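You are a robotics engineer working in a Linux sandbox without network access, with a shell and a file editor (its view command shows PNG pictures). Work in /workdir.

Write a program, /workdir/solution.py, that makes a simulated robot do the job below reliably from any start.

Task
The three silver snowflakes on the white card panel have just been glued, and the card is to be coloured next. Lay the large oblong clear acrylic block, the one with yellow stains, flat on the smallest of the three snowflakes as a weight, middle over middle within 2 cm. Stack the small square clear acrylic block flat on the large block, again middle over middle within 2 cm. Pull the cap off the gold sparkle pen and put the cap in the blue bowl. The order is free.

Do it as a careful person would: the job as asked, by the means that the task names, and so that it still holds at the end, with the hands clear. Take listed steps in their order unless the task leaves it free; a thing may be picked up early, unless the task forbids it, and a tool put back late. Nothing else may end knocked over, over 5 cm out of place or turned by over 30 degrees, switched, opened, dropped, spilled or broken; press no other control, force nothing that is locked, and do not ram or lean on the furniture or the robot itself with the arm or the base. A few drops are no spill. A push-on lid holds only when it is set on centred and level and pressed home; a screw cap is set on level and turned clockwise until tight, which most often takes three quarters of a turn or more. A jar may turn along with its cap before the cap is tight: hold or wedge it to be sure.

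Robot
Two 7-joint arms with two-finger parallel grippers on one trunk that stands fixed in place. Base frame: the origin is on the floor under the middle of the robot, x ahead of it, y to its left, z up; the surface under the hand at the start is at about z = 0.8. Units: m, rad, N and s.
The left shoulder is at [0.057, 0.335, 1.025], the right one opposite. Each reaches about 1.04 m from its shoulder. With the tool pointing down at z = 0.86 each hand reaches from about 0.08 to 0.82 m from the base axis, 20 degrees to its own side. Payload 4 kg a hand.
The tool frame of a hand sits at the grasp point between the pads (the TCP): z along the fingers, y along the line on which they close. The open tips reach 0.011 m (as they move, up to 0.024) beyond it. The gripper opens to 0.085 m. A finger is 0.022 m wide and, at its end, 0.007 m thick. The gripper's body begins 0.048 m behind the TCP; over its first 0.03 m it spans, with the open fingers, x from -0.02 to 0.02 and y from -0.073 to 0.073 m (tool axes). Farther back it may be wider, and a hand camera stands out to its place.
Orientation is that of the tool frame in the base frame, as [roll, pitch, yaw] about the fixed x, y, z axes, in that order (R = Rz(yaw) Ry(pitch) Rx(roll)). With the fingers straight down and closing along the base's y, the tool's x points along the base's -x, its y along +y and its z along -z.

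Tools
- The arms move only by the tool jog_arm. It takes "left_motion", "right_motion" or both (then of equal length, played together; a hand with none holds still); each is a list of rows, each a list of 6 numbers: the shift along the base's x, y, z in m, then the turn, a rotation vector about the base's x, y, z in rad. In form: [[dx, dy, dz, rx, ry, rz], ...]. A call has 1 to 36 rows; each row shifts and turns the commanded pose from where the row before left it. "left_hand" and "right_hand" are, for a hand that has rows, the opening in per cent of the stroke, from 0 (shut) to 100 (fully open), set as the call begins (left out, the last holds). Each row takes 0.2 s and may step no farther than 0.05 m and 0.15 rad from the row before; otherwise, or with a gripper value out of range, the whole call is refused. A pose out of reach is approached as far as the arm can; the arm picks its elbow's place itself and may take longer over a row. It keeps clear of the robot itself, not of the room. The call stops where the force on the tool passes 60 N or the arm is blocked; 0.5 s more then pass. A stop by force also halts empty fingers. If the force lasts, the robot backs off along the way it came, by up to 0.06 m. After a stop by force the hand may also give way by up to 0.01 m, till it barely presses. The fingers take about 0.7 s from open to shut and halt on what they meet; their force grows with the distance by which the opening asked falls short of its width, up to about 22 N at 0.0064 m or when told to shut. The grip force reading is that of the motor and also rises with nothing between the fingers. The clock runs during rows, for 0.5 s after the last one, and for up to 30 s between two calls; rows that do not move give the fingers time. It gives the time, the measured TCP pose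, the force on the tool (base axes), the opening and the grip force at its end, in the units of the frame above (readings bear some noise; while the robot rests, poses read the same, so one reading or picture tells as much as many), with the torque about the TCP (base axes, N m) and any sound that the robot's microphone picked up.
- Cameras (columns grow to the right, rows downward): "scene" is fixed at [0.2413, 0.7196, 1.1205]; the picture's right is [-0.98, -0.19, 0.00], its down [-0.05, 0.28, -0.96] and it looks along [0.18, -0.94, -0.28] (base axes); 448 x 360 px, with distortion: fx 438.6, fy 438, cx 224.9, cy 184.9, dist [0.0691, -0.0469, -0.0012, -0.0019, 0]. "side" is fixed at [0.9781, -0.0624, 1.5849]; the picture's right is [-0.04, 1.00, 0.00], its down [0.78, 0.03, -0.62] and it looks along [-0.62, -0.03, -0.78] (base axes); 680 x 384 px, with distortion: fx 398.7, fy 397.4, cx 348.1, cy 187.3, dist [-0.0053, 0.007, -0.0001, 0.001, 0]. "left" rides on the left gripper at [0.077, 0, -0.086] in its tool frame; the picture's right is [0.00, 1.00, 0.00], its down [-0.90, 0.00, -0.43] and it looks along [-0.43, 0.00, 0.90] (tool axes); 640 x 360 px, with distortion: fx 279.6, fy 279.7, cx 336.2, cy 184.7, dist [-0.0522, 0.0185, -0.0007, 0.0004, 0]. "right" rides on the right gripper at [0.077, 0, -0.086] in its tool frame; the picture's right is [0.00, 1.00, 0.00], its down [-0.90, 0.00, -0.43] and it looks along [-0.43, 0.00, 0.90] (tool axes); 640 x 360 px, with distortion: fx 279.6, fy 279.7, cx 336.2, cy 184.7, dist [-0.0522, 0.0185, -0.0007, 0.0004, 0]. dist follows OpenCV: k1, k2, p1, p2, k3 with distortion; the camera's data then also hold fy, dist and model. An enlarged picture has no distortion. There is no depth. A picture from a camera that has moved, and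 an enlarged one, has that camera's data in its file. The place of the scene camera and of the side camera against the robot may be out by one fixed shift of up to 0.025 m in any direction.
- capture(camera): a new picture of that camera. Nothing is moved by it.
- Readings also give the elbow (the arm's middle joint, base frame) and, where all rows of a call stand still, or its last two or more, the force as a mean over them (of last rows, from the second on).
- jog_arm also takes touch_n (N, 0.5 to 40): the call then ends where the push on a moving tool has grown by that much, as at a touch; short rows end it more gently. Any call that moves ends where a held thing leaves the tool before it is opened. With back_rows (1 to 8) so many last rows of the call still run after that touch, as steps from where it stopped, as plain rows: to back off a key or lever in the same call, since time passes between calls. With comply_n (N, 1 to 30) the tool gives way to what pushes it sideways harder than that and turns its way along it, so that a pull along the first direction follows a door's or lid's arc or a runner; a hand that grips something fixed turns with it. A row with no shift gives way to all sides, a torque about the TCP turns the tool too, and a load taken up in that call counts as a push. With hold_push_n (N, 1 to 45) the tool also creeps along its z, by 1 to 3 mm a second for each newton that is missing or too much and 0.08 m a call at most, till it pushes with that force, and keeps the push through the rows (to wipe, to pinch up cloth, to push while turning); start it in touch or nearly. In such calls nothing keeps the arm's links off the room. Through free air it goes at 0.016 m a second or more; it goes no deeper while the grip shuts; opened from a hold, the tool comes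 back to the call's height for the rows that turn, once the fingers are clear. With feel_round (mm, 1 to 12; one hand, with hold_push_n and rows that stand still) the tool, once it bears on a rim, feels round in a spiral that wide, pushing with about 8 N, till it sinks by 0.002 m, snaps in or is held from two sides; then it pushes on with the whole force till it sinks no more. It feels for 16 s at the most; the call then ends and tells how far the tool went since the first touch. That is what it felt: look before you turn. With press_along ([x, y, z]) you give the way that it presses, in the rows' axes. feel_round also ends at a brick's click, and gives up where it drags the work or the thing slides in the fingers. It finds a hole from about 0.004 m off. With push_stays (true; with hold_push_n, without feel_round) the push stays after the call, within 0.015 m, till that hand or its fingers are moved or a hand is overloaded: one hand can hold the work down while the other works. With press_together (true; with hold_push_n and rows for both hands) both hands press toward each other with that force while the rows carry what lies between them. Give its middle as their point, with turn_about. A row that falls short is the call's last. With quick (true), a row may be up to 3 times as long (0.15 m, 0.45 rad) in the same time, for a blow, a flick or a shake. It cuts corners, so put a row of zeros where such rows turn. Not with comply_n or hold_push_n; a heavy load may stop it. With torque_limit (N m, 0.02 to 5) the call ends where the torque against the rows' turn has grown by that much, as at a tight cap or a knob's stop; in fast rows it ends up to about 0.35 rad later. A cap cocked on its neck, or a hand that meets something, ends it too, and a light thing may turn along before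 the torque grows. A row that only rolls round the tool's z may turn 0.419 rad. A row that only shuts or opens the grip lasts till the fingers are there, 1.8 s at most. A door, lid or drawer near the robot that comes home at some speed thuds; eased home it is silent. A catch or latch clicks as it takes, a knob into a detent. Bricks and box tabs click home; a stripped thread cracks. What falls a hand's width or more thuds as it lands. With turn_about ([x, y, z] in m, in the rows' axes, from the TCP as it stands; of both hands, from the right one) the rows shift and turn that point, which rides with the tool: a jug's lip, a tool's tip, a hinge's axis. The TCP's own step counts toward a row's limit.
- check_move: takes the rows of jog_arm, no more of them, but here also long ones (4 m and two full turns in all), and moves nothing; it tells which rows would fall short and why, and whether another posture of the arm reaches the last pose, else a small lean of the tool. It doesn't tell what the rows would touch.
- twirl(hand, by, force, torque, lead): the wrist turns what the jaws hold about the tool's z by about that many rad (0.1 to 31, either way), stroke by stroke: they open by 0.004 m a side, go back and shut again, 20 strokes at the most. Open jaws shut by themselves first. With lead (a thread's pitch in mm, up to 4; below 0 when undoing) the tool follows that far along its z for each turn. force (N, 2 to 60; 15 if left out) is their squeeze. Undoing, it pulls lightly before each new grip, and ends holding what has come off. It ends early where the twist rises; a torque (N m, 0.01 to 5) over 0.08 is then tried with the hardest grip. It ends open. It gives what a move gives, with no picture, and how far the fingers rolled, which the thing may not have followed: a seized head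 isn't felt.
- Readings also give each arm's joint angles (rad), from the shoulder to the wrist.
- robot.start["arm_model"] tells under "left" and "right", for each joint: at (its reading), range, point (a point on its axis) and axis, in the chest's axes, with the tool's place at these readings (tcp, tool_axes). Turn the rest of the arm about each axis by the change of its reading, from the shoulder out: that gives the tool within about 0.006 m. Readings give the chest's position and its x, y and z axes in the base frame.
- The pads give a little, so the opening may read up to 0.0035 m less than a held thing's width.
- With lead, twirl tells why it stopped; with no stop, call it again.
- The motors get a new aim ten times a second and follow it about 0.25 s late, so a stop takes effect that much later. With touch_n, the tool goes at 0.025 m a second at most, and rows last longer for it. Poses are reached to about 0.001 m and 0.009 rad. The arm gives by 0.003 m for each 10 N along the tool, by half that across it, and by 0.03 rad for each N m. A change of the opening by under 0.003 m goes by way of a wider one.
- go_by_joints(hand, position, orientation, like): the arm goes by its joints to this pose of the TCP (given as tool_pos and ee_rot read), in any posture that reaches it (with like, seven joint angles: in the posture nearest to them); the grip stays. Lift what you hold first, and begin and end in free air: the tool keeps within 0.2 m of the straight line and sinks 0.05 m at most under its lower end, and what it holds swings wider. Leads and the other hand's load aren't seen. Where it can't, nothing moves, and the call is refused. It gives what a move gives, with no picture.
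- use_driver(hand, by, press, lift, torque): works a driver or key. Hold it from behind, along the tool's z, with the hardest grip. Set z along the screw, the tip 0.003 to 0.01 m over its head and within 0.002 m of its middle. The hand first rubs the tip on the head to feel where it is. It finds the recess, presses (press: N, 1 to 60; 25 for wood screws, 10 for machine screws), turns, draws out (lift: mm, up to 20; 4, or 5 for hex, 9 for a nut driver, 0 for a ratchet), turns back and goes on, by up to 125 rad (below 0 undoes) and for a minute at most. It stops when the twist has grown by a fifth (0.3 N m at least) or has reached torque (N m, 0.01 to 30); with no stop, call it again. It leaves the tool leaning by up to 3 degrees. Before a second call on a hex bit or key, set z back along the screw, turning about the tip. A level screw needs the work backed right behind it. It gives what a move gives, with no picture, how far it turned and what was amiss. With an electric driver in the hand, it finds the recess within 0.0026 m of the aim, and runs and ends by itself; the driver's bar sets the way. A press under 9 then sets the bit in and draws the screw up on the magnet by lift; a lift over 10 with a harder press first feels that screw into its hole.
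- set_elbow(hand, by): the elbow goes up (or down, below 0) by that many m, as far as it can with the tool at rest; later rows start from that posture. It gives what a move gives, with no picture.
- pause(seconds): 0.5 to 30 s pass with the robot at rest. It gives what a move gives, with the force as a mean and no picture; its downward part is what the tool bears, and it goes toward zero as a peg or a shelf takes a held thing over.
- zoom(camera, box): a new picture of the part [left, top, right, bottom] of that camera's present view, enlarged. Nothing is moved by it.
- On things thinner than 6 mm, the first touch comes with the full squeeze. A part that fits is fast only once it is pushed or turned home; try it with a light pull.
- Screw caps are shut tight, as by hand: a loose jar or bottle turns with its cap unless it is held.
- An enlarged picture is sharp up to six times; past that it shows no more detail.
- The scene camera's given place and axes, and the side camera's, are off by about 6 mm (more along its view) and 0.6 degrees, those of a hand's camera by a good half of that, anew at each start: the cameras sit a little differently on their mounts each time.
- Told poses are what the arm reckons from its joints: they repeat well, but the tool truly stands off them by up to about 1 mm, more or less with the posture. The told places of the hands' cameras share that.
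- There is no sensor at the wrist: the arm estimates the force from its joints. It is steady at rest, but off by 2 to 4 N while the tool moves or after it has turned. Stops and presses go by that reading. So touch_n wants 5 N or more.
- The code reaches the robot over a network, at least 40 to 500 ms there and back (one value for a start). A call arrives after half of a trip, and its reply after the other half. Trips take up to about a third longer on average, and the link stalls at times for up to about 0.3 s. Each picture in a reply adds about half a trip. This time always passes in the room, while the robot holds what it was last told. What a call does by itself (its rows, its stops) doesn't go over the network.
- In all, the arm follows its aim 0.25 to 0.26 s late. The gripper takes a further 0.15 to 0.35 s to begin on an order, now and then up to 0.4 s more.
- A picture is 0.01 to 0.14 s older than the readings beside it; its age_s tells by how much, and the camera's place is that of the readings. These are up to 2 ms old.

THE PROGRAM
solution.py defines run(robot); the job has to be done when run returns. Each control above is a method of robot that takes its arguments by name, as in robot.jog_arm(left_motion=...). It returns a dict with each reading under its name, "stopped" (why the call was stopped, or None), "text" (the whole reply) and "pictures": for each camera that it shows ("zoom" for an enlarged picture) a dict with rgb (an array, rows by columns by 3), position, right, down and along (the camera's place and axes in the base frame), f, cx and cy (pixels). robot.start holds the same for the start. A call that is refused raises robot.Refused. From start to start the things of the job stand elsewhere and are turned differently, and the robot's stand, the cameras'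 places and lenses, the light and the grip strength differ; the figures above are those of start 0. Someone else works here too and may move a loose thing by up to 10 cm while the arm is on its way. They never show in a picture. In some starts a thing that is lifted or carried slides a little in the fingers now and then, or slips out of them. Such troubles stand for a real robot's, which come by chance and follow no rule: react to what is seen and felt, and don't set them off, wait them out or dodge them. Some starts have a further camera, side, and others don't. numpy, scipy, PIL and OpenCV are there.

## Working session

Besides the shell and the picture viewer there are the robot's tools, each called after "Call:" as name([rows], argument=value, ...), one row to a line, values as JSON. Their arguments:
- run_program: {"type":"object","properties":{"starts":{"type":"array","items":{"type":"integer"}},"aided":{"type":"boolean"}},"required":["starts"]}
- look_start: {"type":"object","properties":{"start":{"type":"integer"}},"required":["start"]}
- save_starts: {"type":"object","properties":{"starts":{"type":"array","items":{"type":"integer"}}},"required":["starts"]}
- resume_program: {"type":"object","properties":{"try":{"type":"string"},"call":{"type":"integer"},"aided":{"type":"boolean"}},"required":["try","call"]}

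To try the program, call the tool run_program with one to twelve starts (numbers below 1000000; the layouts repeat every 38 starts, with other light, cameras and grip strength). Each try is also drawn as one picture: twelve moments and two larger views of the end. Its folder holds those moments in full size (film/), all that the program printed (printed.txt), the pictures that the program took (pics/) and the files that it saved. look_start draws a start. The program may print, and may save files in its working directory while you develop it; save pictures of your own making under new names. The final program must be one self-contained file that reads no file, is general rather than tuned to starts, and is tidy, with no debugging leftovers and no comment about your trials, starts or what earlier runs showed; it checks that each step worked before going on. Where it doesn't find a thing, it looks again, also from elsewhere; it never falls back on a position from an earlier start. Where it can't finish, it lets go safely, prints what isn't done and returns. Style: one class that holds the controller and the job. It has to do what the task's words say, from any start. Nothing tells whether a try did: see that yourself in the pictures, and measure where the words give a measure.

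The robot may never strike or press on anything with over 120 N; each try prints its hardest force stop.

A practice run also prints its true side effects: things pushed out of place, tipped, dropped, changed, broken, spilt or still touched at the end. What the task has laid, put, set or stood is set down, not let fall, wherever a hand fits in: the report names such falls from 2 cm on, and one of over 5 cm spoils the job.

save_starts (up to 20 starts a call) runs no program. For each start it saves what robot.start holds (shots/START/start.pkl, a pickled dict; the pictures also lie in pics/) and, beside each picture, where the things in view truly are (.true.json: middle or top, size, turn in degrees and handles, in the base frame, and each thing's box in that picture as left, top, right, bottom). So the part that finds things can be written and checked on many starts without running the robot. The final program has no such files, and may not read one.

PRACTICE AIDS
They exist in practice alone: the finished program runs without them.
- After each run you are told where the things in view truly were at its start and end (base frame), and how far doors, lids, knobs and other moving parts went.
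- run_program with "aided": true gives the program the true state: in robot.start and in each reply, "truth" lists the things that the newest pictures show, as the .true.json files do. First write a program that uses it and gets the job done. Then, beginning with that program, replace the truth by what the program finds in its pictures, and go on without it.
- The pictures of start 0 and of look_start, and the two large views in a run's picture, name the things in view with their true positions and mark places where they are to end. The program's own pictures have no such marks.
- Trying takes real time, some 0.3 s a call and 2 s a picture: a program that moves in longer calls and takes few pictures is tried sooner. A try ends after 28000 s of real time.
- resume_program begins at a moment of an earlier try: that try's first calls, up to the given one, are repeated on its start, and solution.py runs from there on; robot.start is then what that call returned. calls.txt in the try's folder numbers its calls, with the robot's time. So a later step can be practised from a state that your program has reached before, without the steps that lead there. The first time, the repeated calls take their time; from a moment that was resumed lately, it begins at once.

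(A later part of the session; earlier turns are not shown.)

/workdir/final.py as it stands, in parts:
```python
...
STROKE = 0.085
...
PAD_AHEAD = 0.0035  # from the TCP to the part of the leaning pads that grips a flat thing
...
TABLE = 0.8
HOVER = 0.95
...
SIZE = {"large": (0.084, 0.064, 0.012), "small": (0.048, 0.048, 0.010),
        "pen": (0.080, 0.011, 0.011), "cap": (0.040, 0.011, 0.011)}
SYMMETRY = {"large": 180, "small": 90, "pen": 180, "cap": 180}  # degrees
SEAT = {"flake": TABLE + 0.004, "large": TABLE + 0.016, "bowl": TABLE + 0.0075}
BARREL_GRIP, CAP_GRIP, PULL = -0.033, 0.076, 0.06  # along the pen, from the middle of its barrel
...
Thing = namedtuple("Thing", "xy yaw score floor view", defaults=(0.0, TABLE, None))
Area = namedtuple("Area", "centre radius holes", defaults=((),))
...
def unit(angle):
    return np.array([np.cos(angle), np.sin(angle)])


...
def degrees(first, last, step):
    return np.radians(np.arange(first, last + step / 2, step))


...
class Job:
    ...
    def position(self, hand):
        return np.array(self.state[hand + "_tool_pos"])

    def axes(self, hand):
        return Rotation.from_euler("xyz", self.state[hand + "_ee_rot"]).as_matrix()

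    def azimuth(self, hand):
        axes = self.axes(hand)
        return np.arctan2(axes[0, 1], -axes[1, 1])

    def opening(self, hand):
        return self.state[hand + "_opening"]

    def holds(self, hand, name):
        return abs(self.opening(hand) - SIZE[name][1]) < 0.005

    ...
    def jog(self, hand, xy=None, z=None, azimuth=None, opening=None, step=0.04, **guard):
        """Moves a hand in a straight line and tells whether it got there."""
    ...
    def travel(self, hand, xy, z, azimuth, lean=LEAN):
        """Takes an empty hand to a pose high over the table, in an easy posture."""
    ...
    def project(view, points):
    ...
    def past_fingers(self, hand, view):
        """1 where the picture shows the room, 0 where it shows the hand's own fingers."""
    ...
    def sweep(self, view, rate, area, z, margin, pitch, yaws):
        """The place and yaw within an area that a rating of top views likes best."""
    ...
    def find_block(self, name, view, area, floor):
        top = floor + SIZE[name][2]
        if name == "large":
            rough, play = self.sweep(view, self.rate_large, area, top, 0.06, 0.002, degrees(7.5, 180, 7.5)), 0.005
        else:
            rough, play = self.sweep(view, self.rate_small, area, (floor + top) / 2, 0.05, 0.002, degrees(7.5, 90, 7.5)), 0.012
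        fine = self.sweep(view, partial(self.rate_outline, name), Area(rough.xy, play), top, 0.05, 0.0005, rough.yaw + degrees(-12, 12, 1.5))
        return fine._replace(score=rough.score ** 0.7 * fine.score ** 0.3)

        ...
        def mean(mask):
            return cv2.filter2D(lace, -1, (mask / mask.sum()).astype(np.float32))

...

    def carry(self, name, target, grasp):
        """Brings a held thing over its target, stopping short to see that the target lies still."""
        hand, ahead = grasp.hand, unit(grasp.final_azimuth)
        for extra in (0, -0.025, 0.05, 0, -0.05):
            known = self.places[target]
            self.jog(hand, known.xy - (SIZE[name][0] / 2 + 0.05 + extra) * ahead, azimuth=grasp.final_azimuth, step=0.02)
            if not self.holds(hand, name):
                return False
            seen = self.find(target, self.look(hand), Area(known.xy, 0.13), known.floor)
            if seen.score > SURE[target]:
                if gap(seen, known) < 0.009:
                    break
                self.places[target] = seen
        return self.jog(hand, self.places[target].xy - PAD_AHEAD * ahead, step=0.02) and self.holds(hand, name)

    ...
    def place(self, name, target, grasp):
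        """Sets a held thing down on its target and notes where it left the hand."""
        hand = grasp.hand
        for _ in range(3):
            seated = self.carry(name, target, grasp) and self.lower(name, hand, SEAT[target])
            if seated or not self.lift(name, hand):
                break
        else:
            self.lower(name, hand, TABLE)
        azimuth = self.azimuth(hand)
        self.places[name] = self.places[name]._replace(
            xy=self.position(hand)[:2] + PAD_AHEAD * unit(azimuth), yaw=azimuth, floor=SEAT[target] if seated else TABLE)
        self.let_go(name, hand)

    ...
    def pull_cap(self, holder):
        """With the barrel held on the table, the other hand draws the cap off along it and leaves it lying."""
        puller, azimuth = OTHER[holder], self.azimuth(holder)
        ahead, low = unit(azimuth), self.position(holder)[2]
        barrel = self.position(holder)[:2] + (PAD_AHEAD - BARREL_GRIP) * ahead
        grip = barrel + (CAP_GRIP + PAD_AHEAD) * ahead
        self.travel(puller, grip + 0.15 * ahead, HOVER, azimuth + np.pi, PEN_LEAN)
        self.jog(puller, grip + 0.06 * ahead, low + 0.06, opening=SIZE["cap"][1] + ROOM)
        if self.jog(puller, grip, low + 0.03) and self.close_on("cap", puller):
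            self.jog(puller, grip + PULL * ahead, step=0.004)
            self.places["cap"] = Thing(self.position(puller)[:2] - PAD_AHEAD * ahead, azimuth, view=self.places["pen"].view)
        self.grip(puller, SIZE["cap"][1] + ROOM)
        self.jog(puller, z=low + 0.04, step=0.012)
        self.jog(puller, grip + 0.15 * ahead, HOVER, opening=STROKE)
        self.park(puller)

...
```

View /workdir/runs/017_start32/film.png

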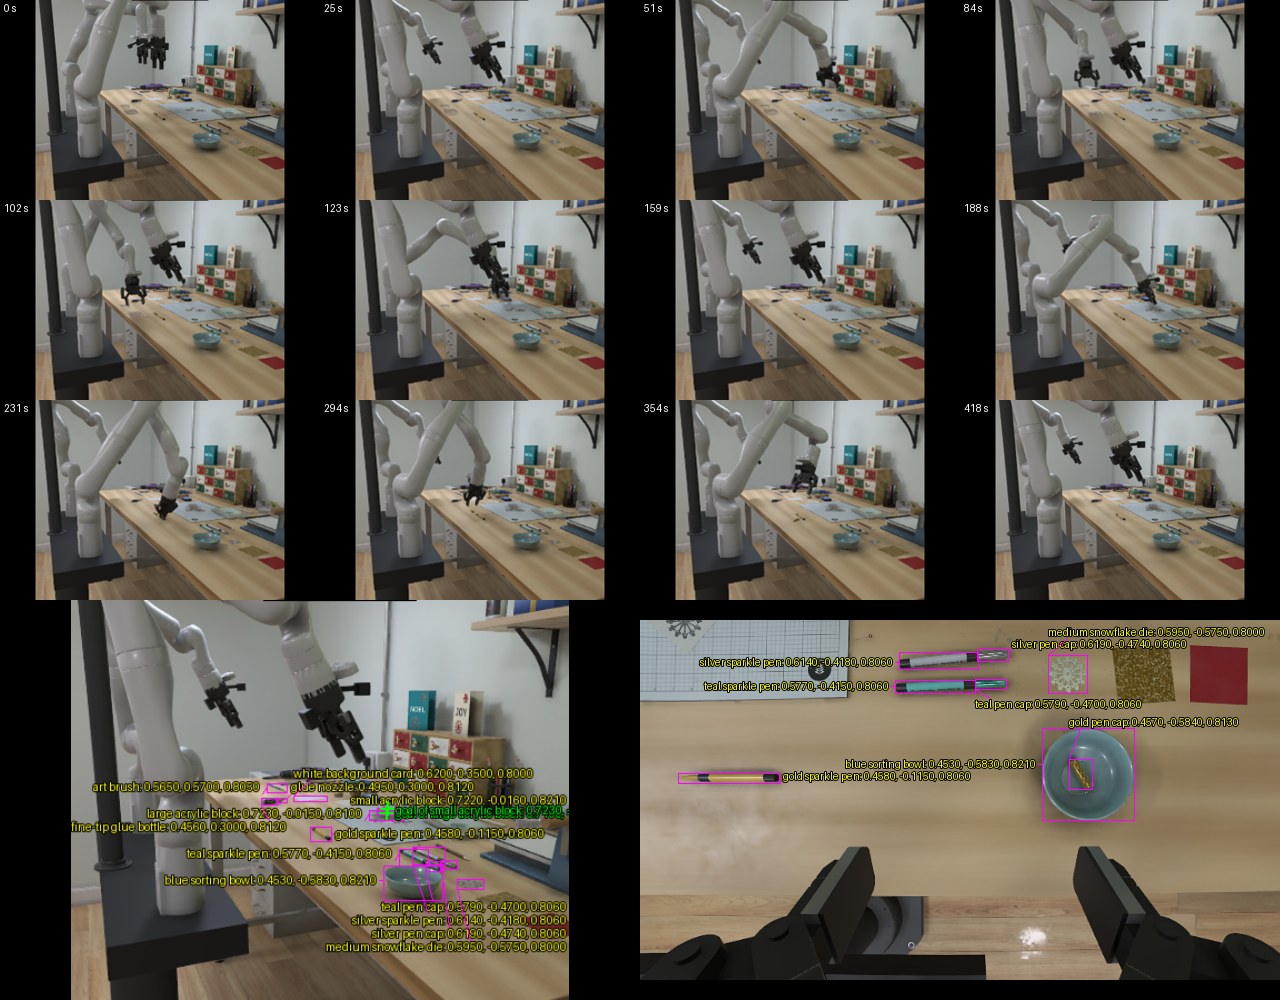

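```bash
cd /workdir && awk 'length>120 {print FILENAME": "FNR": "length": "$0}' final.py; python3 -m pyflakes final.py 2>&1 | head; wc -l final.py
```

```text
final.py: 123: 122:         roll, flex, twist = np.arctan2(tool[1, 2], tool[0, 2]), np.arccos(tool[2, 2]), np.arctan2(tool[2, 1], -tool[2, 0])
final.py: 146: 126:         self.state = self.robot.jog_arm(**{hand + "_motion": [[0.0] * 6] * 4, hand + "_hand": 100 * max(opening, 0) / STROKE})
final.py: 184: 132:         view["layers"] = np.dstack([(red + green + blue) / 3, (red + green) / 2 - blue, red - green, self.past_fingers(hand, view)])
final.py: 204: 126:         corners = np.array([[0.011, half + 0.006, tip], [0.011, half, tip], [-0.011, half, tip], [-0.011, half, tip - 0.025]])
final.py: 210: 133:             samples.append(cv2.remap(light, *self.project(view, points @ self.axes(hand).T + self.position(hand)), cv2.INTER_LINEAR))
final.py: 217: 134:         finger = [(tip, half, half + 0.007, 0.011), (tip - 0.02, half, half + 0.016, 0.011), (tip - 0.038, half, half + 0.024, 0.012)]
final.py: 221: 125:             points = np.array([(s * x, side * y, z) for z, inner, outer, x in part for y in (inner, outer) for s in (1, -1)])
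final.py: 270: 125:             edge = np.tanh(step[..., 0] / 0.16) * np.exp(-np.square(np.square(step / np.float32([0.75, 0.25, 0.12]))).sum(2))
final.py: 316: 127:             rough, play = self.sweep(view, self.rate_small, area, (floor + top) / 2, 0.05, 0.002, degrees(7.5, 90, 7.5)), 0.012
final.py: 317: 141:         fine = self.sweep(view, partial(self.rate_outline, name), Area(rough.xy, play), top, 0.05, 0.0005, rough.yaw + degrees(-12, 12, 1.5))
final.py: 394: 127:         return self.sweep(view, self.rate_cap, Area(rough.xy, 0.005, holes), z, 0.035, 0.0005, rough.yaw + degrees(-10, 10, 2))
final.py: 427: 140:             if score > best.score and all(0 < np.linalg.norm(a[1] - b[1]) - a[2] - b[2] < 0.06 for a, b in itertools.combinations(trio, 2)):
final.py: 440: 135:         fill = np.mean([np.sqrt(np.clip(mean((out < radius) & (out > radius / 3) & (sector == k)), 0, 0.5)) for k in range(6)], 0) ** 2
final.py: 510: 121:             self.travel(hand, guess.xy + ahead * unit(azimuth) + aside * unit(azimuth + np.pi / 2), HOVER, azimuth, lean)
final.py: 636: 121:             self.jog(hand, known.xy - (SIZE[name][0] / 2 + 0.05 + extra) * ahead, azimuth=grasp.final_azimuth, step=0.02)
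final.py: 665: 121:             xy=self.position(hand)[:2] + PAD_AHEAD * unit(azimuth), yaw=azimuth, floor=SEAT[target] if seated else TABLE)
final.py: 691: 124:             self.places["cap"] = Thing(self.position(puller)[:2] - PAD_AHEAD * ahead, azimuth, view=self.places["pen"].view)
python3.13: No module named pyflakes
747 final.py
```

```bash
cd /workdir && python3 - <<'E'
s=open('final.py').read()
def rep(a,b):
    global s
    assert s.count(a)==1,(s.count(a),a)
    s=s.replace(a,b)
rep('''        roll, flex, twist = np.arctan2(tool[1, 2], tool[0, 2]), np.arccos(tool[2, 2]), np.arctan2(tool[2, 1], -tool[2, 0])
''','''        roll, twist = np.arctan2(tool[1, 2], tool[0, 2]), np.arctan2(tool[2, 1], -tool[2, 0])
        flex = np.arccos(np.clip(tool[2, 2], -1, 1))
''')
rep('''        self.state = self.robot.jog_arm(**{hand + "_motion": [[0.0] * 6] * 4, hand + "_hand": 100 * max(opening, 0) / STROKE})
''','''        order = {hand + "_motion": [[0.0] * 6] * 4, hand + "_hand": 100 * max(opening, 0) / STROKE}
        self.state = self.robot.jog_arm(**order)
''')
rep('''        view["layers"] = np.dstack([(red + green + blue) / 3, (red + green) / 2 - blue, red - green, self.past_fingers(hand, view)])
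''','''        colours = [(red + green + blue) / 3, (red + green) / 2 - blue, red - green]
        view["layers"] = np.dstack(colours + [self.past_fingers(hand, view)])
''')
rep('''        corners = np.array([[0.011, half + 0.006, tip], [0.011, half, tip], [-0.011, half, tip], [-0.011, half, tip - 0.025]])
''','''        corners = np.array([[0.011, 0.006, 0], [0.011, 0, 0], [-0.011, 0, 0], [-0.011, 0, -0.025]]) + [0, half, tip]
''')
rep('''            samples.append(cv2.remap(light, *self.project(view, points @ self.axes(hand).T + self.position(hand)), cv2.INTER_LINEAR))
''','''            samples.append(cv2.remap(light, *self.project(view, self.to_base(hand, points)), cv2.INTER_LINEAR))
''')
rep('''    def azimuth(self, hand):
''','''    def to_base(self, hand, points):
        return points @ self.axes(hand).T + self.position(hand)

    def azimuth(self, hand):
''')
rep('''        finger = [(tip, half, half + 0.007, 0.011), (tip - 0.02, half, half + 0.016, 0.011), (tip - 0.038, half, half + 0.024, 0.012)]
''','''        finger = [(tip, half, half + 0.007, 0.011), (tip - 0.02, half, half + 0.016, 0.011),
                  (tip - 0.038, half, half + 0.024, 0.012)]
''')
rep('''            points = np.array([(s * x, side * y, z) for z, inner, outer, x in part for y in (inner, outer) for s in (1, -1)])
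            pixels = np.stack(self.project(view, points @ self.axes(hand).T + self.position(hand)), -1)
''','''            points = [(s * x, side * y, z) for z, inner, outer, x in part for y in (inner, outer) for s in (1, -1)]
            pixels = np.stack(self.project(view, self.to_base(hand, np.array(points))), -1)
''')
rep('''            edge = np.tanh(step[..., 0] / 0.16) * np.exp(-np.square(np.square(step / np.float32([0.75, 0.25, 0.12]))).sum(2))
''','''            mild = np.exp(-np.square(np.square(step / np.float32([0.75, 0.25, 0.12]))).sum(2))
            edge = np.tanh(step[..., 0] / 0.16) * mild
''')
a=s.index("        top = floor + SIZE[name][2]\n        if name == \"large\":"); b=s.index("        return fine._replace(score=rough.score ** 0.7")
s=s[:a]+'''        """A block is found roughly by its shade, then exactly by its outline."""
        top = floor + SIZE[name][2]
        rate, z, margin, play = {"large": (self.rate_large, top, 0.06, 0.005),
                                 "small": (self.rate_small, (floor + top) / 2, 0.05, 0.012)}[name]
        rough = self.sweep(view, rate, area, z, margin, 0.002, degrees(7.5, SYMMETRY[name], 7.5))
        yaws = rough.yaw + degrees(-12, 12, 1.5)
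        fine = self.sweep(view, partial(self.rate_outline, name), Area(rough.xy, play), top, 0.05, 0.0005, yaws)
'''+s[b:]
rep('''        return self.sweep(view, self.rate_cap, Area(rough.xy, 0.005, holes), z, 0.035, 0.0005, rough.yaw + degrees(-10, 10, 2))
''','''        yaws = rough.yaw + degrees(-10, 10, 2)
        return self.sweep(view, self.rate_cap, Area(rough.xy, 0.005, holes), z, 0.035, 0.0005, yaws)
''')
rep('''            if score > best.score and all(0 < np.linalg.norm(a[1] - b[1]) - a[2] - b[2] < 0.06 for a, b in itertools.combinations(trio, 2)):
''','''            spaces = (np.linalg.norm(a[1] - b[1]) - a[2] - b[2] for a, b in itertools.combinations(trio, 2))
            if score > best.score and all(0 < space < 0.06 for space in spaces):
''')
rep('''        fill = np.mean([np.sqrt(np.clip(mean((out < radius) & (out > radius / 3) & (sector == k)), 0, 0.5)) for k in range(6)], 0) ** 2
''','''        ring = (out < radius) & (out > radius / 3)
        fill = np.mean([np.sqrt(np.clip(mean(ring & (sector == k)), 0, 0.5)) for k in range(6)], 0) ** 2
''')
rep('''            self.travel(hand, guess.xy + ahead * unit(azimuth) + aside * unit(azimuth + np.pi / 2), HOVER, azimuth, lean)
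''','''            standpoint = guess.xy + ahead * unit(azimuth) + aside * unit(azimuth + np.pi / 2)
            self.travel(hand, standpoint, HOVER, azimuth, lean)
''')
rep('''            self.jog(hand, known.xy - (SIZE[name][0] / 2 + 0.05 + extra) * ahead, azimuth=grasp.final_azimuth, step=0.02)
''','''            short = SIZE[name][0] / 2 + 0.05 + extra
            self.jog(hand, known.xy - short * ahead, azimuth=grasp.final_azimuth, step=0.02)
''')
rep('''        azimuth = self.azimuth(hand)
        self.places[name] = self.places[name]._replace(
            xy=self.position(hand)[:2] + PAD_AHEAD * unit(azimuth), yaw=azimuth, floor=SEAT[target] if seated else TABLE)
''','''        self.places[name] = self.places[name]._replace(
            xy=self.between_pads(hand), yaw=self.azimuth(hand), floor=SEAT[target] if seated else TABLE)
''')
rep('''    def opening(self, hand):
''','''    def between_pads(self, hand):
        return self.position(hand)[:2] + PAD_AHEAD * unit(self.azimuth(hand))

    def opening(self, hand):
''')
rep('''        barrel = self.position(holder)[:2] + (PAD_AHEAD - BARREL_GRIP) * ahead
''','''        barrel = self.between_pads(holder) - BARREL_GRIP * ahead
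''')
rep('''Thing(self.position(puller)[:2] - PAD_AHEAD * ahead, azimuth, view=self.places["pen"].view)''','''Thing(self.between_pads(puller), azimuth, view=self.places["pen"].view)''')
rep('''    def carry(self, name, target, grasp):
        """Brings a held thing over its target, stopping short to see that the target lies still."""
        hand, ahead = grasp.hand, unit(grasp.final_azimuth)
''','''    def way_round_pen(self, start, goal):
        """Corners that lead past the pen; right beside it there is no room for the fingers to pick a cap up."""
        if "pen" not in self.places:
            return []
        pen = self.places["pen"]
        ahead, aside = unit(pen.yaw), unit(pen.yaw + np.pi / 2)
        berth = np.copysign(0.06, (start + goal - 2 * pen.xy) @ aside) * aside
        corners = [pen.xy + berth + along * ahead for along in (0.11, -0.06)]
        between = [corner for corner in corners if ((start - corner) @ ahead) * ((goal - corner) @ ahead) < 0]
        return sorted(between, key=lambda corner: np.linalg.norm(corner - start))

    def carry(self, name, target, grasp):
        """Brings a held thing over its target, stopping short to see that the target lies still."""
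        hand, ahead = grasp.hand, unit(grasp.final_azimuth)
        if name == "cap":
            for corner in self.way_round_pen(self.between_pads(hand), self.places[target].xy):
                self.jog(hand, corner, step=0.02)
                if not self.holds(hand, name):
                    return False
''')
open('final.py','w').write(s)
E
awk 'length>120' final.py; python3 -c "import final"; sed -n '/def rate_cap/,/def find_cap/p' final.py
```

```text
    def rate_cap(self, top, pitch):
        """A gold strip of the cap's length. All that is paler than wood counts as equally far from gold."""
        top = top.copy()
        top[..., 1] = np.maximum(top[..., 1] - 2 * np.maximum(np.abs(top[..., 2] - 0.12) - 0.15, 0), 0.2)
        strip = self.against_flanks(top, pitch, 0.0125)[0]
        core = self.mean_over(top[..., 1], pitch, 0.008, 0.008)
        pieces = [self.read_at(strip, pitch, k * 0.0125) for k in (-1, 0, 1)]
        ends = [self.read_at(core, pitch, s * 0.0145) - self.read_at(core, pitch, s * 0.0255) for s in (1, -1)]
        flanks = [self.read_at(core, pitch, 0, s * 0.016) for s in (1, -1)]
        cues = np.tanh(np.maximum(pieces + ends, 0) / 0.2)
        return np.sqrt(cues.min(0) * cues.mean(0) * np.clip(2 - np.max(flanks, 0) / 0.4, 0, 1))

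    def find_cap(self, view, area, floor):
```

```bash
cd /workdir && python3 - <<'E'
s=open('final.py').read()
a='''        """A gold strip of the cap's length. All that is paler than wood counts as equally far from gold."""
        top = top.copy()
        top[..., 1] = np.maximum(top[..., 1] - 2 * np.maximum(np.abs(top[..., 2] - 0.12) - 0.15, 0), 0.2)
'''
b='''        """A gold strip of the cap's length, on ground that is not gold."""
        top = top.copy()
        off_hue = np.maximum(np.abs(top[..., 2] - 0.12) - 0.15, 0)
        top[..., 1] = np.maximum(top[..., 1] - 2 * off_hue, 0.2)  # white is no more gold than blue is
'''
assert a in s
open('final.py','w').write(s.replace(a,b))
E
cp final.py final_v4.py; cp final.py solution.py; python3 -c "import solution"
```

```text
(no output)
```

Call:
run_program(starts=[114,116,120,117,131,142,146,150,121,127])

```text
start 114: the program ran to its end; ended at 358 s after 139 calls; force stops 0; side effects: none; picture: runs/018_start114/film.png
truly, at the start (base frame, m): large acrylic block middle [0.323, -0.145, 0.806], turned -90.0 degrees; small silver snowflake middle [0.719, -0.017, 0.804], turned -67.0 degrees; small acrylic block middle [0.417, 0.218, 0.805], turned -76.0 degrees; gold sparkle pen middle [0.456, -0.116, 0.806], turned -90.0 degrees; blue sorting bowl middle [0.477, -0.366, 0.821], turned -38.0 degrees; teal sparkle pen middle [0.577, -0.415, 0.806], turned 92.0 degrees; fine-tip glue bottle middle [0.456, 0.3, 0.812], turned -90.0 degrees; glue nozzle middle [0.495, 0.3, 0.812], turned -90.0 degrees; silver sparkle pen middle [0.614, -0.418, 0.806], turned 95.0 degrees; gold pen cap middle [0.456, -0.06, 0.806], turned -90.0 degrees; teal pen cap middle [0.579, -0.47,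 0.806], turned 92.0 degrees; wax picker middle [0.685, -0.397, 0.804], turned -3.0 degrees; silver pen cap middle [0.619, -0.474, 0.806], turned 95.0 degrees; medium silver snowflake middle [0.677, -0.048, 0.804], turned -88.0 degrees; white background card middle [0.62, 0.35, 0.8], turned -94.0 degrees; cream note card middle [0.705, 0.225, 0.8], turned -87.0 degrees
truly, at the end (base frame, m): large acrylic block middle [0.721, -0.017, 0.81], turned -60.0 degrees; small silver snowflake middle [0.719, -0.018, 0.804], turned -67.0 degrees; small acrylic block middle [0.72, -0.017, 0.821], turned -90.0 degrees; gold sparkle pen middle [0.457, -0.116, 0.806], turned -90.0 degrees; blue sorting bowl middle [0.477, -0.366, 0.821], turned -38.0 degrees; gold pen cap middle [0.478, -0.369, 0.813], turned -81.0 degrees; fine-tip glue bottle middle [0.456, 0.3, 0.812], turned -90.0 degrees; glue nozzle middle [0.495, 0.3, 0.812], turned -90.0 degrees; teal pen cap middle [0.579, -0.47, 0.806], turned 92.0 degrees; teal sparkle pen middle [0.577, -0.415, 0.806], turned 92.0 degrees; silver sparkle pen middle [0.614, -0.418, 0.806], turned 95.0 degrees; silver pen cap middle [0.619, -0.474, 0.806], turned 95.0 degrees; medium snowflake die middle [0.595, -0.575, 0.8], turned -90.0 degrees; white background card middle [0.62, 0.35, 0.8], turned -94.0 degrees; red stopper pin middle [0.648, -0.295, 0.802], turned -165.0 degrees; wax picker middle [0.685, -0.397, 0.804], turned -3.0 degrees
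truly, parts that move: die press crank turns from 0 (shut) to 1440 (open) degrees: 0 at the start, 0 to 0 on the way, 0 at the end
Done.

start 116: the program ran to its end; ended at 325 s after 164 calls; force stops 0; side effects: none; picture: runs/018_start116/film.png
truly, at the start (base frame, m): large acrylic block middle [0.426, 0.096, 0.806], turned -90.0 degrees; small silver snowflake middle [0.769, -0.017, 0.804], turned -67.0 degrees; small acrylic block middle [0.514, 0.085, 0.805], turned 138.0 degrees; gold sparkle pen middle [0.506, -0.116, 0.806], turned -90.0 degrees; blue sorting bowl middle [0.408, -0.479, 0.821], turned 79.0 degrees; fine-tip glue bottle middle [0.506, 0.3, 0.812], turned -90.0 degrees; glue nozzle middle [0.545, 0.3, 0.812], turned -90.0 degrees; gold pen cap middle [0.506, -0.06, 0.806], turned -90.0 degrees; white background card middle [0.67, 0.35, 0.8], turned -94.0 degrees; cream note card middle [0.755, 0.225, 0.8], turned -87.0 degrees; teal sparkle pen middle [0.627, -0.415, 0.806], turned 92.0 degrees; silver sparkle pen middle [0.664, -0.418, 0.806], turned 95.0 degrees; ink blending tool middle [0.775, 0.335, 0.832], turned -90.0 degrees; medium silver snowflake middle [0.727, -0.048, 0.804], turned -88.0 degrees; white card panel middle [0.768, -0.055, 0.804], turned -129.0 degrees; large silver snowflake middle [0.784, -0.084, 0.804], turned -33.0 degrees
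truly, at the end (base frame, m): large acrylic block middle [0.768, -0.016, 0.81], turned -148.0 degrees; small silver snowflake middle [0.769, -0.017, 0.804], turned -67.0 degrees; small acrylic block middle [0.767, -0.016, 0.821], turned 130.0 degrees; gold sparkle pen middle [0.507, -0.116, 0.806], turned -90.0 degrees; blue sorting bowl middle [0.408, -0.479, 0.821], turned 79.0 degrees; gold pen cap middle [0.409, -0.477, 0.813], turned 172.0 degrees; fine-tip glue bottle middle [0.506, 0.3, 0.812], turned -90.0 degrees; glue nozzle middle [0.545, 0.3, 0.812], turned -90.0 degrees; teal pen cap middle [0.629, -0.47, 0.806], turned 92.0 degrees; teal sparkle pen middle [0.627, -0.415, 0.806], turned 92.0 degrees; art brush middle [0.615, 0.57, 0.805], turned -88.0 degrees; silver sparkle pen middle [0.664, -0.418, 0.806], turned 95.0 degrees; silver pen cap middle [0.669, -0.474, 0.806], turned 95.0 degrees; medium snowflake die middle [0.645, -0.575, 0.8], turned -90.0 degrees; white background card middle [0.67, 0.35, 0.8], turned -94.0 degrees; gold glitter card middle [0.645, -0.68, 0.8], turned -86.0 degrees
Done.

start 120: the program ran to its end; ended at 354 s after 130 calls; force stops 0; side effects: none; picture: runs/018_start120/film.png
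truly, at the start (base frame, m): large acrylic block middle [0.581, 0.24, 0.806], turned -90.0 degrees; small silver snowflake middle [0.769, 0.033, 0.804], turned -67.0 degrees; small acrylic block middle [0.426, 0.36, 0.805], turned 36.0 degrees; gold sparkle pen middle [0.506, -0.066, 0.806], turned -90.0 degrees; blue sorting bowl middle [0.42, -0.475, 0.821], turned -100.0 degrees; fine-tip glue bottle middle [0.505, 0.35, 0.812], turned -90.0 degrees; glue nozzle middle [0.545, 0.35, 0.812], turned -90.0 degrees; gold pen cap middle [0.506, -0.01, 0.806], turned -90.0 degrees; white background card middle [0.67, 0.4, 0.8], turned -94.0 degrees; cream note card middle [0.755, 0.275, 0.8], turned -87.0 degrees; ink blending tool middle [0.775, 0.385, 0.832], turned -90.0 degrees; medium silver snowflake middle [0.727, 0.003, 0.804], turned -88.0 degrees; art brush middle [0.615, 0.62, 0.805], turned -88.0 degrees; noel stamp middle [0.835, 0.37, 0.813], turned -100.0 degrees; white card panel middle [0.768, -0.005, 0.804], turned -129.0 degrees
truly, at the end (base frame, m): large acrylic block middle [0.768, 0.031, 0.81], turned -165.0 degrees; small silver snowflake middle [0.769, 0.033, 0.804], turned -67.0 degrees; small acrylic block middle [0.767, 0.027, 0.821], turned 36.0 degrees; gold sparkle pen middle [0.507, -0.065, 0.806], turned -90.0 degrees; blue sorting bowl middle [0.42, -0.475, 0.821], turned -100.0 degrees; gold pen cap middle [0.421, -0.478, 0.813], turned -111.0 degrees; fine-tip glue bottle middle [0.505, 0.35, 0.812], turned -90.0 degrees; glue nozzle middle [0.545, 0.35, 0.812], turned -90.0 degrees; teal pen cap middle [0.629, -0.42, 0.806], turned 92.0 degrees; teal sparkle pen middle [0.627, -0.364, 0.806], turned 92.0 degrees; medium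 snowflake die middle [0.645, -0.525, 0.8], turned -90.0 degrees; art brush middle [0.615, 0.62, 0.805], turned -88.0 degrees; silver pen cap middle [0.669, -0.424, 0.806], turned 95.0 degrees; silver sparkle pen middle [0.664, -0.368, 0.806], turned 95.0 degrees; white background card middle [0.67, 0.4, 0.8], turned -94.0 degrees; gold glitter card middle [0.645, -0.63, 0.8], turned -86.0 degrees
truly, parts that move: die press crank turns from 0 (shut) to 1440 (open) degrees: 0 at the start, 0 to 0 on the way, 0 at the end
Done.

start 117: the program ran to its end; ended at 293 s after 132 calls; force stops 0; side effects: none; picture: runs/018_start117/film.png
truly, at the start (base frame, m): large acrylic block middle [0.359, -0.077, 0.806], turned -90.0 degrees; small silver snowflake middle [0.719, -0.017, 0.804], turned -67.0 degrees; small acrylic block middle [0.451, 0.032, 0.805], turned 97.0 degrees; gold sparkle pen middle [0.456, -0.116, 0.806], turned -90.0 degrees; blue sorting bowl middle [0.421, -0.306, 0.821], turned -32.0 degrees; glue nozzle middle [0.495, 0.3, 0.812], turned -90.0 degrees; fine-tip glue bottle middle [0.456, 0.3, 0.812], turned -90.0 degrees; gold pen cap middle [0.456, -0.06, 0.806], turned -90.0 degrees; teal sparkle pen middle [0.577, -0.415, 0.806], turned 92.0 degrees; white background card middle [0.62, 0.35, 0.8], turned -94.0 degrees; silver sparkle pen middle [0.614, -0.418, 0.806], turned 95.0 degrees; cream note card middle [0.705, 0.225, 0.8], turned -87.0 degrees; ink blending tool middle [0.725, 0.335, 0.832], turned -90.0 degrees; medium silver snowflake middle [0.677, -0.048, 0.804], turned -88.0 degrees; wax picker middle [0.685, -0.397, 0.804], turned -3.0 degrees; teal pen cap middle [0.579, -0.47, 0.806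], turned 92.0 degrees
truly, at the end (base frame, m): large acrylic block middle [0.72, -0.018, 0.81], turned -105.0 degrees; small silver snowflake middle [0.719, -0.017, 0.804], turned -67.0 degrees; small acrylic block middle [0.72, -0.018, 0.821], turned 98.0 degrees; gold sparkle pen middle [0.457, -0.116, 0.806], turned -90.0 degrees; blue sorting bowl middle [0.421, -0.306, 0.821], turned -32.0 degrees; gold pen cap middle [0.423, -0.305, 0.813], turned -62.0 degrees; fine-tip glue bottle middle [0.456, 0.3, 0.812], turned -90.0 degrees; teal pen cap middle [0.579, -0.47, 0.806], turned 92.0 degrees; teal sparkle pen middle [0.577, -0.415, 0.806], turned 92.0 degrees; silver sparkle pen middle [0.614, -0.418, 0.806], turned 95.0 degrees; silver pen cap middle [0.619, -0.474, 0.806], turned 95.0 degrees; medium snowflake die middle [0.595, -0.575, 0.8], turned -90.0 degrees; red stopper pin middle [0.648, -0.295, 0.802], turned -165.0 degrees; wax picker middle [0.685, -0.397, 0.804], turned -3.0 degrees; gold glitter card middle [0.595, -0.68, 0.8], turned -86.0 degrees; ink blending tool middle [0.725, 0.335, 0.832], turned -90.0 degrees
truly, parts that move: die press crank turns from 0 (shut) to 1440 (open) degrees: 0 at the start, 0 to 0 on the way, 0 at the end
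Done.

start 131: the program ran to its end; ended at 359 s after 155 calls; force stops 0; side effects: none; picture: runs/018_start131/film.png
truly, at the start (base frame, m): large acrylic block middle [0.486, -0.031, 0.806], turned -90.0 degrees; small silver snowflake middle [0.769, -0.067, 0.804], turned -67.0 degrees; small acrylic block middle [0.411, 0.023, 0.805], turned -82.0 degrees; gold sparkle pen middle [0.506, -0.166, 0.806], turned -90.0 degrees; blue sorting bowl middle [0.484, -0.597, 0.821], turned -121.0 degrees; teal sparkle pen middle [0.627, -0.465, 0.806], turned 92.0 degrees; glue nozzle middle [0.545, 0.25, 0.812], turned -90.0 degrees; fine-tip glue bottle middle [0.506, 0.25, 0.812], turned -90.0 degrees; silver sparkle pen middle [0.664, -0.468, 0.806], turned 95.0 degrees; teal pen cap middle [0.629, -0.52, 0.806], turned 92.0 degrees; silver pen cap middle [0.669, -0.524, 0.806], turned 95.0 degrees; wax picker middle [0.735, -0.447, 0.804], turned -3.0 degrees; white background card middle [0.67, 0.3, 0.8], turned -94.0 degrees; gold pen cap middle [0.506, -0.11, 0.806], turned -90.0 degrees; cream note card middle [0.755, 0.175, 0.8], turned -87.0 degrees; ink blending tool middle [0.775, 0.285, 0.832], turned -90.0 degrees
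truly, at the end (base frame, m): large acrylic block middle [0.77, -0.068, 0.81], turned -135.0 degrees; small silver snowflake middle [0.769, -0.067, 0.804], turned -67.0 degrees; small acrylic block middle [0.77, -0.068, 0.821], turned -82.0 degrees; gold sparkle pen middle [0.506, -0.165, 0.806], turned -90.0 degrees; blue sorting bowl middle [0.484, -0.597, 0.821], turned -121.0 degrees; gold pen cap middle [0.486, -0.598, 0.813], turned -119.0 degrees; fine-tip glue bottle middle [0.506, 0.25, 0.812], turned -90.0 degrees; art brush middle [0.615, 0.52, 0.805], turned -88.0 degrees; teal sparkle pen middle [0.627, -0.465, 0.806], turned 92.0 degrees; glue nozzle middle [0.545, 0.25, 0.812], turned -90.0 degrees; teal pen cap middle [0.629, -0.52, 0.806], turned 92.0 degrees; silver sparkle pen middle [0.664, -0.468, 0.806], turned 95.0 degrees; silver pen cap middle [0.669, -0.524, 0.806], turned 95.0 degrees; medium snowflake die middle [0.645, -0.625, 0.8], turned -90.0 degrees; white background card middle [0.67, 0.3, 0.8], turned -94.0 degrees; wax picker middle [0.735, -0.447, 0.804], turned -3.0 degrees
Done.

start 142: the program ran to its end; ended at 432 s after 185 calls; force stops 0; side effects: none; picture: runs/018_start142/film.png
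truly, at the start (base frame, m): large acrylic block middle [0.408, 0.206, 0.806], turned -90.0 degrees; small silver snowflake middle [0.669, -0.017, 0.804], turned -67.0 degrees; small acrylic block middle [0.284, 0.115, 0.805], turned 35.0 degrees; gold sparkle pen middle [0.406, -0.116, 0.806], turned -90.0 degrees; blue sorting bowl middle [0.312, -0.479, 0.821], turned 122.0 degrees; glue nozzle middle [0.445, 0.3, 0.812], turned -90.0 degrees; fine-tip glue bottle middle [0.406, 0.3, 0.812], turned -90.0 degrees; gold pen cap middle [0.406, -0.06, 0.806], turned -90.0 degrees; teal sparkle pen middle [0.527, -0.415, 0.806], turned 92.0 degrees; silver sparkle pen middle [0.564, -0.418, 0.806], turned 95.0 degrees; medium silver snowflake middle [0.627, -0.048, 0.804], turned -88.0 degrees; large silver snowflake middle [0.684, -0.084, 0.804], turned -33.0 degrees; white card panel middle [0.668, -0.055, 0.804], turned -129.0 degrees; wax picker middle [0.635, -0.397, 0.804], turned -3.0 degrees; grid paper pad middle [0.674, -0.061, 0.802], turned -90.0 degrees; teal pen cap middle [0.529, -0.47, 0.806], turned 92.0 degrees
truly, at the end (base frame, m): large acrylic block middle [0.669, -0.018, 0.81], turned -120.0 degrees; small silver snowflake middle [0.669, -0.017, 0.804], turned -67.0 degrees; small acrylic block middle [0.671, -0.017, 0.821], turned -2.0 degrees; gold sparkle pen middle [0.406, -0.116, 0.806], turned -90.0 degrees; blue sorting bowl middle [0.312, -0.479, 0.821], turned 122.0 degrees; gold pen cap middle [0.311, -0.48, 0.813], turned 118.0 degrees; fine-tip glue bottle middle [0.406, 0.3, 0.812], turned -90.0 degrees; glue nozzle middle [0.445, 0.3, 0.812], turned -90.0 degrees; teal pen cap middle [0.529, -0.47, 0.806], turned 92.0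 degrees; teal sparkle pen middle [0.527, -0.415, 0.806], turned 92.0 degrees; art brush middle [0.515, 0.57, 0.805], turned -88.0 degrees; silver sparkle pen middle [0.564, -0.418, 0.806], turned 95.0 degrees; silver pen cap middle [0.569, -0.474, 0.806], turned 95.0 degrees; medium snowflake die middle [0.545, -0.575, 0.8], turned -90.0 degrees; white background card middle [0.57, 0.35, 0.8], turned -94.0 degrees; wax picker middle [0.635, -0.397, 0.804], turned -3.0 degrees
truly, parts that move: star punch button slides from 0 (shut) to 8 (open) mm: -0 at the start, -0 to -0 on the way, -0 at the end; front leaf turns from 0 (shut) to 175 (open) degrees: 10 at the start, 10 to 10 on the way, 10 at the end; die press crank turns from 0 (shut) to 1440 (open) degrees: 0 at the start, 0 to 0 on the way, 0 at the end
Done.

start 146: the program ran to its end; ended at 337 s after 119 calls; force stops 0; side effects: none; picture: runs/018_start146/film.png
truly, at the start (base frame, m): large acrylic block middle [0.344, 0.04, 0.806], turned -90.0 degrees; small silver snowflake middle [0.719, -0.017, 0.804], turned -67.0 degrees; small acrylic block middle [0.352, 0.186, 0.805], turned -9.0 degrees; gold sparkle pen middle [0.456, -0.116, 0.806], turned -90.0 degrees; blue sorting bowl middle [0.453, -0.583, 0.821], turned 128.0 degrees; gold pen cap middle [0.456, -0.06, 0.806], turned -90.0 degrees; teal sparkle pen middle [0.577, -0.414, 0.806], turned 92.0 degrees; medium silver snowflake middle [0.677, -0.047, 0.804], turned -88.0 degrees; fine-tip glue bottle middle [0.455, 0.3, 0.812], turned -90.0 degrees; silver sparkle pen middle [0.614, -0.418, 0.806], turned 95.0 degrees; glue nozzle middle [0.495, 0.3, 0.812], turned -90.0 degrees; large silver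 snowflake middle [0.734, -0.084, 0.804], turned -33.0 degrees; white card panel middle [0.718, -0.055, 0.804], turned -129.0 degrees; grid paper pad middle [0.724, -0.061, 0.802], turned -90.0 degrees; wax picker middle [0.685, -0.397, 0.804], turned -3.0 degrees; teal pen cap middle [0.579, -0.47, 0.806], turned 92.0 degrees
truly, at the end (base frame, m): large acrylic block middle [0.72, -0.018, 0.81], turned -105.0 degrees; small silver snowflake middle [0.719, -0.017, 0.804], turned -67.0 degrees; small acrylic block middle [0.719, -0.016, 0.821], turned -7.0 degrees; gold sparkle pen middle [0.457, -0.115, 0.806], turned -90.0 degrees; blue sorting bowl middle [0.453, -0.583, 0.821], turned 127.0 degrees; gold pen cap middle [0.453, -0.585, 0.813], turned 177.0 degrees; fine-tip glue bottle middle [0.455, 0.3, 0.812], turned -90.0 degrees; glue nozzle middle [0.495, 0.3, 0.812], turned -90.0 degrees; teal pen cap middle [0.579, -0.47, 0.806], turned 92.0 degrees; teal sparkle pen middle [0.577, -0.414, 0.806], turned 92.0 degrees; art brush middle [0.565, 0.57, 0.805], turned -88.0 degrees; silver sparkle pen middle [0.614, -0.418, 0.806], turned 95.0 degrees; silver pen cap middle [0.619, -0.474, 0.806], turned 95.0 degrees; medium snowflake die middle [0.595, -0.575, 0.8], turned -90.0 degrees; white background card middle [0.62, 0.35, 0.8], turned -94.0 degrees; red stopper pin middle [0.648, -0.295, 0.802], turned -165.0 degrees
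truly, parts that move: die press crank turns from 0 (shut) to 1440 (open) degrees: 0 at the start, 0 to 0 on the way, 0 at the end
Done.

start 150: the program ran to its end; ended at 288 s after 121 calls; force stops 0; side effects: none; picture: runs/018_start150/film.png
truly, at the start (base frame, m): large acrylic block middle [0.398, 0.238, 0.806], turned -90.0 degrees; small silver snowflake middle [0.669, 0.033, 0.804], turned -67.0 degrees; small acrylic block middle [0.495, 0.235, 0.805], turned -96.0 degrees; gold sparkle pen middle [0.406, -0.066, 0.806], turned -90.0 degrees; blue sorting bowl middle [0.318, -0.329, 0.821], turned -81.0 degrees; gold pen cap middle [0.406, -0.01, 0.806], turned -90.0 degrees; glue nozzle middle [0.445, 0.35, 0.812], turned -90.0 degrees; fine-tip glue bottle middle [0.406, 0.35, 0.812], turned -90.0 degrees; white background card middle [0.57, 0.4, 0.8], turned -94.0 degrees; cream note card middle [0.655, 0.275, 0.8], turned -87.0 degrees; ink blending tool middle [0.675, 0.385, 0.832], turned -90.0 degrees; medium silver snowflake middle [0.627, 0.002, 0.804], turned -88.0 degrees; white card panel middle [0.668, -0.005, 0.804], turned -129.0 degrees; noel stamp middle [0.735, 0.37, 0.813], turned -100.0 degrees; grid paper pad middle [0.674, -0.011, 0.802], turned -90.0 degrees; large silver snowflake middle [0.684, -0.034, 0.804], turned -33.0 degrees
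truly, at the end (base frame, m): large acrylic block middle [0.669, 0.031, 0.81], turned -121.0 degrees; small silver snowflake middle [0.669, 0.033, 0.804], turned -67.0 degrees; small acrylic block middle [0.668, 0.033, 0.821], turned -109.0 degrees; gold sparkle pen middle [0.406, -0.066, 0.806], turned -90.0 degrees; blue sorting bowl middle [0.318, -0.329, 0.821], turned -81.0 degrees; fine-tip glue bottle middle [0.406, 0.35, 0.812], turned -90.0 degrees; glue nozzle middle [0.445, 0.35, 0.812], turned -90.0 degrees; gold pen cap middle [0.318, -0.329, 0.813], turned -86.0 degrees; teal pen cap middle [0.529, -0.42, 0.806], turned 92.0 degrees; teal sparkle pen middle [0.527, -0.365, 0.806], turned 92.0 degrees; medium snowflake die middle [0.545, -0.525, 0.8], turned -90.0 degrees; silver pen cap middle [0.569, -0.424, 0.806], turned 95.0 degrees; white background card middle [0.57, 0.4, 0.8], turned -94.0 degrees; silver sparkle pen middle [0.564, -0.368, 0.806], turned 95.0 degrees; art brush middle [0.515, 0.62, 0.805], turned -88.0 degrees; gold glitter card middle [0.545, -0.63, 0.8], turned -86.0 degrees
truly, parts that move: die press crank turns from 0 (shut) to 1440 (open) degrees: 0 at the start, 0 to 0 on the way, 0 at the end
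Done.

start 121: the program ran to its end; ended at 312 s after 121 calls; force stops 0; side effects: none; picture: runs/018_start121/film.png
truly, at the start (base frame, m): large acrylic block middle [0.478, -0.031, 0.806], turned -90.0 degrees; small silver snowflake middle [0.669, -0.017, 0.804], turned -67.0 degrees; small acrylic block middle [0.386, 0.097, 0.805], turned -109.0 degrees; gold sparkle pen middle [0.406, -0.116, 0.806], turned -90.0 degrees; blue sorting bowl middle [0.397, -0.582, 0.821], turned -158.0 degrees; cream note card middle [0.655, 0.225, 0.8], turned -87.0 degrees; glue nozzle middle [0.445, 0.3, 0.812], turned -90.0 degrees; fine-tip glue bottle middle [0.406, 0.3, 0.812], turned -90.0 degrees; teal sparkle pen middle [0.527, -0.415, 0.806], turned 92.0 degrees; silver sparkle pen middle [0.564, -0.418, 0.806], turned 95.0 degrees; white background card middle [0.57, 0.35, 0.8], turned -94.0 degrees; gold pen cap middle [0.406, -0.06, 0.806], turned -90.0 degrees; medium silver snowflake middle [0.627, -0.048, 0.804], turned -88.0 degrees; ink blending tool middle [0.675, 0.335, 0.832], turned -90.0 degrees; wax picker middle [0.635, -0.397, 0.804], turned -3.0 degrees; blue ink pad lid middle [0.755, 0.225, 0.812], turned -95.0 degrees
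truly, at the end (base frame, m): large acrylic block middle [0.671, -0.017, 0.81], turned -87.0 degrees; small silver snowflake middle [0.669, -0.017, 0.804], turned -67.0 degrees; small acrylic block middle [0.671, -0.019, 0.821], turned -109.0 degrees; gold sparkle pen middle [0.408, -0.116, 0.806], turned -89.0 degrees; blue sorting bowl middle [0.397, -0.582, 0.821], turned -158.0 degrees; gold pen cap middle [0.397, -0.584, 0.813], turned -138.0 degrees; fine-tip glue bottle middle [0.406, 0.3, 0.812], turned -90.0 degrees; glue nozzle middle [0.445, 0.3, 0.812], turned -90.0 degrees; teal pen cap middle [0.529, -0.47, 0.806], turned 92.0 degrees; teal sparkle pen middle [0.527, -0.415, 0.806], turned 92.0 degrees; art brush middle [0.515, 0.57, 0.805], turned -88.0 degrees; silver sparkle pen middle [0.564, -0.418, 0.806], turned 95.0 degrees; silver pen cap middle [0.569, -0.474, 0.806], turned 95.0 degrees; medium snowflake die middle [0.545, -0.575, 0.8], turned -90.0 degrees; white background card middle [0.57, 0.35, 0.8], turned -94.0 degrees; wax picker middle [0.635, -0.397, 0.804], turned -3.0 degrees
truly, parts that move: die press crank turns from 0 (shut) to 1440 (open) degrees: 0 at the start, 0 to 0 on the way, 0 at the end
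Done.

start 127: the program ran to its end; ended at 413 s after 194 calls; force stops 0; side effects: none; picture: runs/018_start127/film.png
truly, at the start (base frame, m): large acrylic block middle [0.408, 0.116, 0.806], turned -90.0 degrees; small silver snowflake middle [0.719, 0.033, 0.804], turned -67.0 degrees; small acrylic block middle [0.378, 0.301, 0.805], turned 97.0 degrees; gold sparkle pen middle [0.456, -0.066, 0.806], turned -90.0 degrees; blue sorting bowl middle [0.462, -0.223, 0.821], turned -6.0 degrees; glue nozzle middle [0.495, 0.35, 0.812], turned -90.0 degrees; white background card middle [0.62, 0.4, 0.8], turned -94.0 degrees; fine-tip glue bottle middle [0.456, 0.35, 0.812], turned -90.0 degrees; ink blending tool middle [0.725, 0.385, 0.832], turned -90.0 degrees; gold pen cap middle [0.456, -0.01, 0.806], turned -90.0 degrees; art brush middle [0.565, 0.62, 0.805], turned -88.0 degrees; cream note card middle [0.705, 0.275, 0.8], turned -87.0 degrees; noel stamp middle [0.785, 0.37, 0.813], turned -100.0 degrees; medium silver snowflake middle [0.677, 0.002, 0.804], turned -88.0 degrees; blue ink pad lid middle [0.805, 0.275, 0.812], turned -95.0 degrees; blue ink pad middle [0.805, 0.275, 0.807], turned -95.0 degrees
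truly, at the end (base frame, m): large acrylic block middle [0.719, 0.029, 0.81], turned -120.0 degrees; small silver snowflake middle [0.719, 0.033, 0.804], turned -67.0 degrees; small acrylic block middle [0.72, 0.028, 0.821], turned 91.0 degrees; gold sparkle pen middle [0.457, -0.065, 0.806], turned -89.0 degrees; blue sorting bowl middle [0.462, -0.223, 0.821], turned -6.0 degrees; fine-tip glue bottle middle [0.456, 0.35, 0.812], turned -90.0 degrees; glue nozzle middle [0.495, 0.35, 0.812], turned -90.0 degrees; teal pen cap middle [0.579, -0.42, 0.806], turned 92.0 degrees; teal sparkle pen middle [0.577, -0.365, 0.806], turned 92.0 degrees; medium snowflake die middle [0.595, -0.525, 0.8], turned -90.0 degrees; gold pen cap middle [0.462, -0.222, 0.814], turned -173.0 degrees; silver pen cap middle [0.619, -0.424, 0.806], turned 95.0 degrees; art brush middle [0.565, 0.62, 0.805], turned -88.0 degrees; white background card middle [0.62, 0.4, 0.8], turned -94.0 degrees; silver sparkle pen middle [0.614, -0.368, 0.806], turned 95.0 degrees; gold glitter card middle [0.595, -0.63, 0.8], turned -86.0 degrees
Done.
```

```bash
cd /workdir; cmp final.py solution.py && echo same; ls runs/018_start127; head -30 runs/018_start127/calls.txt | cut -c1-220; for d in runs/018_*; do echo $d $(grep -c "left the tool" $d/calls.txt) $(grep -ci "refus" $d/calls.txt) $(grep -ci "thud" $d/calls.txt); done
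```

```text
same
calls.txt
film
film.png
pics
printed.txt
solution.py
1 5.6 s go_by_joints
2 12.5 s go_by_joints
3 12.7 s capture
4 15.3 s go_by_joints
5 15.4 s capture
6 21.4 s go_by_joints
7 26.6 s go_by_joints
8 26.7 s capture
9 29.7 s go_by_joints
10 29.8 s capture
11 36.8 s go_by_joints
12 36.9 s capture
13 44.3 s go_by_joints
14 47.7 s go_by_joints
15 47.9 s capture
16 58.7 s go_by_joints
17 62.6 s go_by_joints
18 62.8 s capture
19 63.9 s check_move
20 65.9 s jog_arm
21 68.3 s jog_arm
22 68.4 s capture
23 71.1 s jog_arm
24 73.2 s jog_arm
25 74.6 s jog_arm
26 78.6 s jog_arm
27 78.7 s capture
28 81.5 s jog_arm
29 83.8 s jog_arm
30 88.6 s jog_arm
runs/018_start114 0 0 0
runs/018_start116 0 0 0
runs/018_start117 0 0 0
runs/018_start120 0 0 0
runs/018_start121 0 0 0
runs/018_start127 0 0 0
runs/018_start131 0 0 0
runs/018_start142 0 0 0
runs/018_start146 0 0 0
runs/018_start150 0 0 0
```

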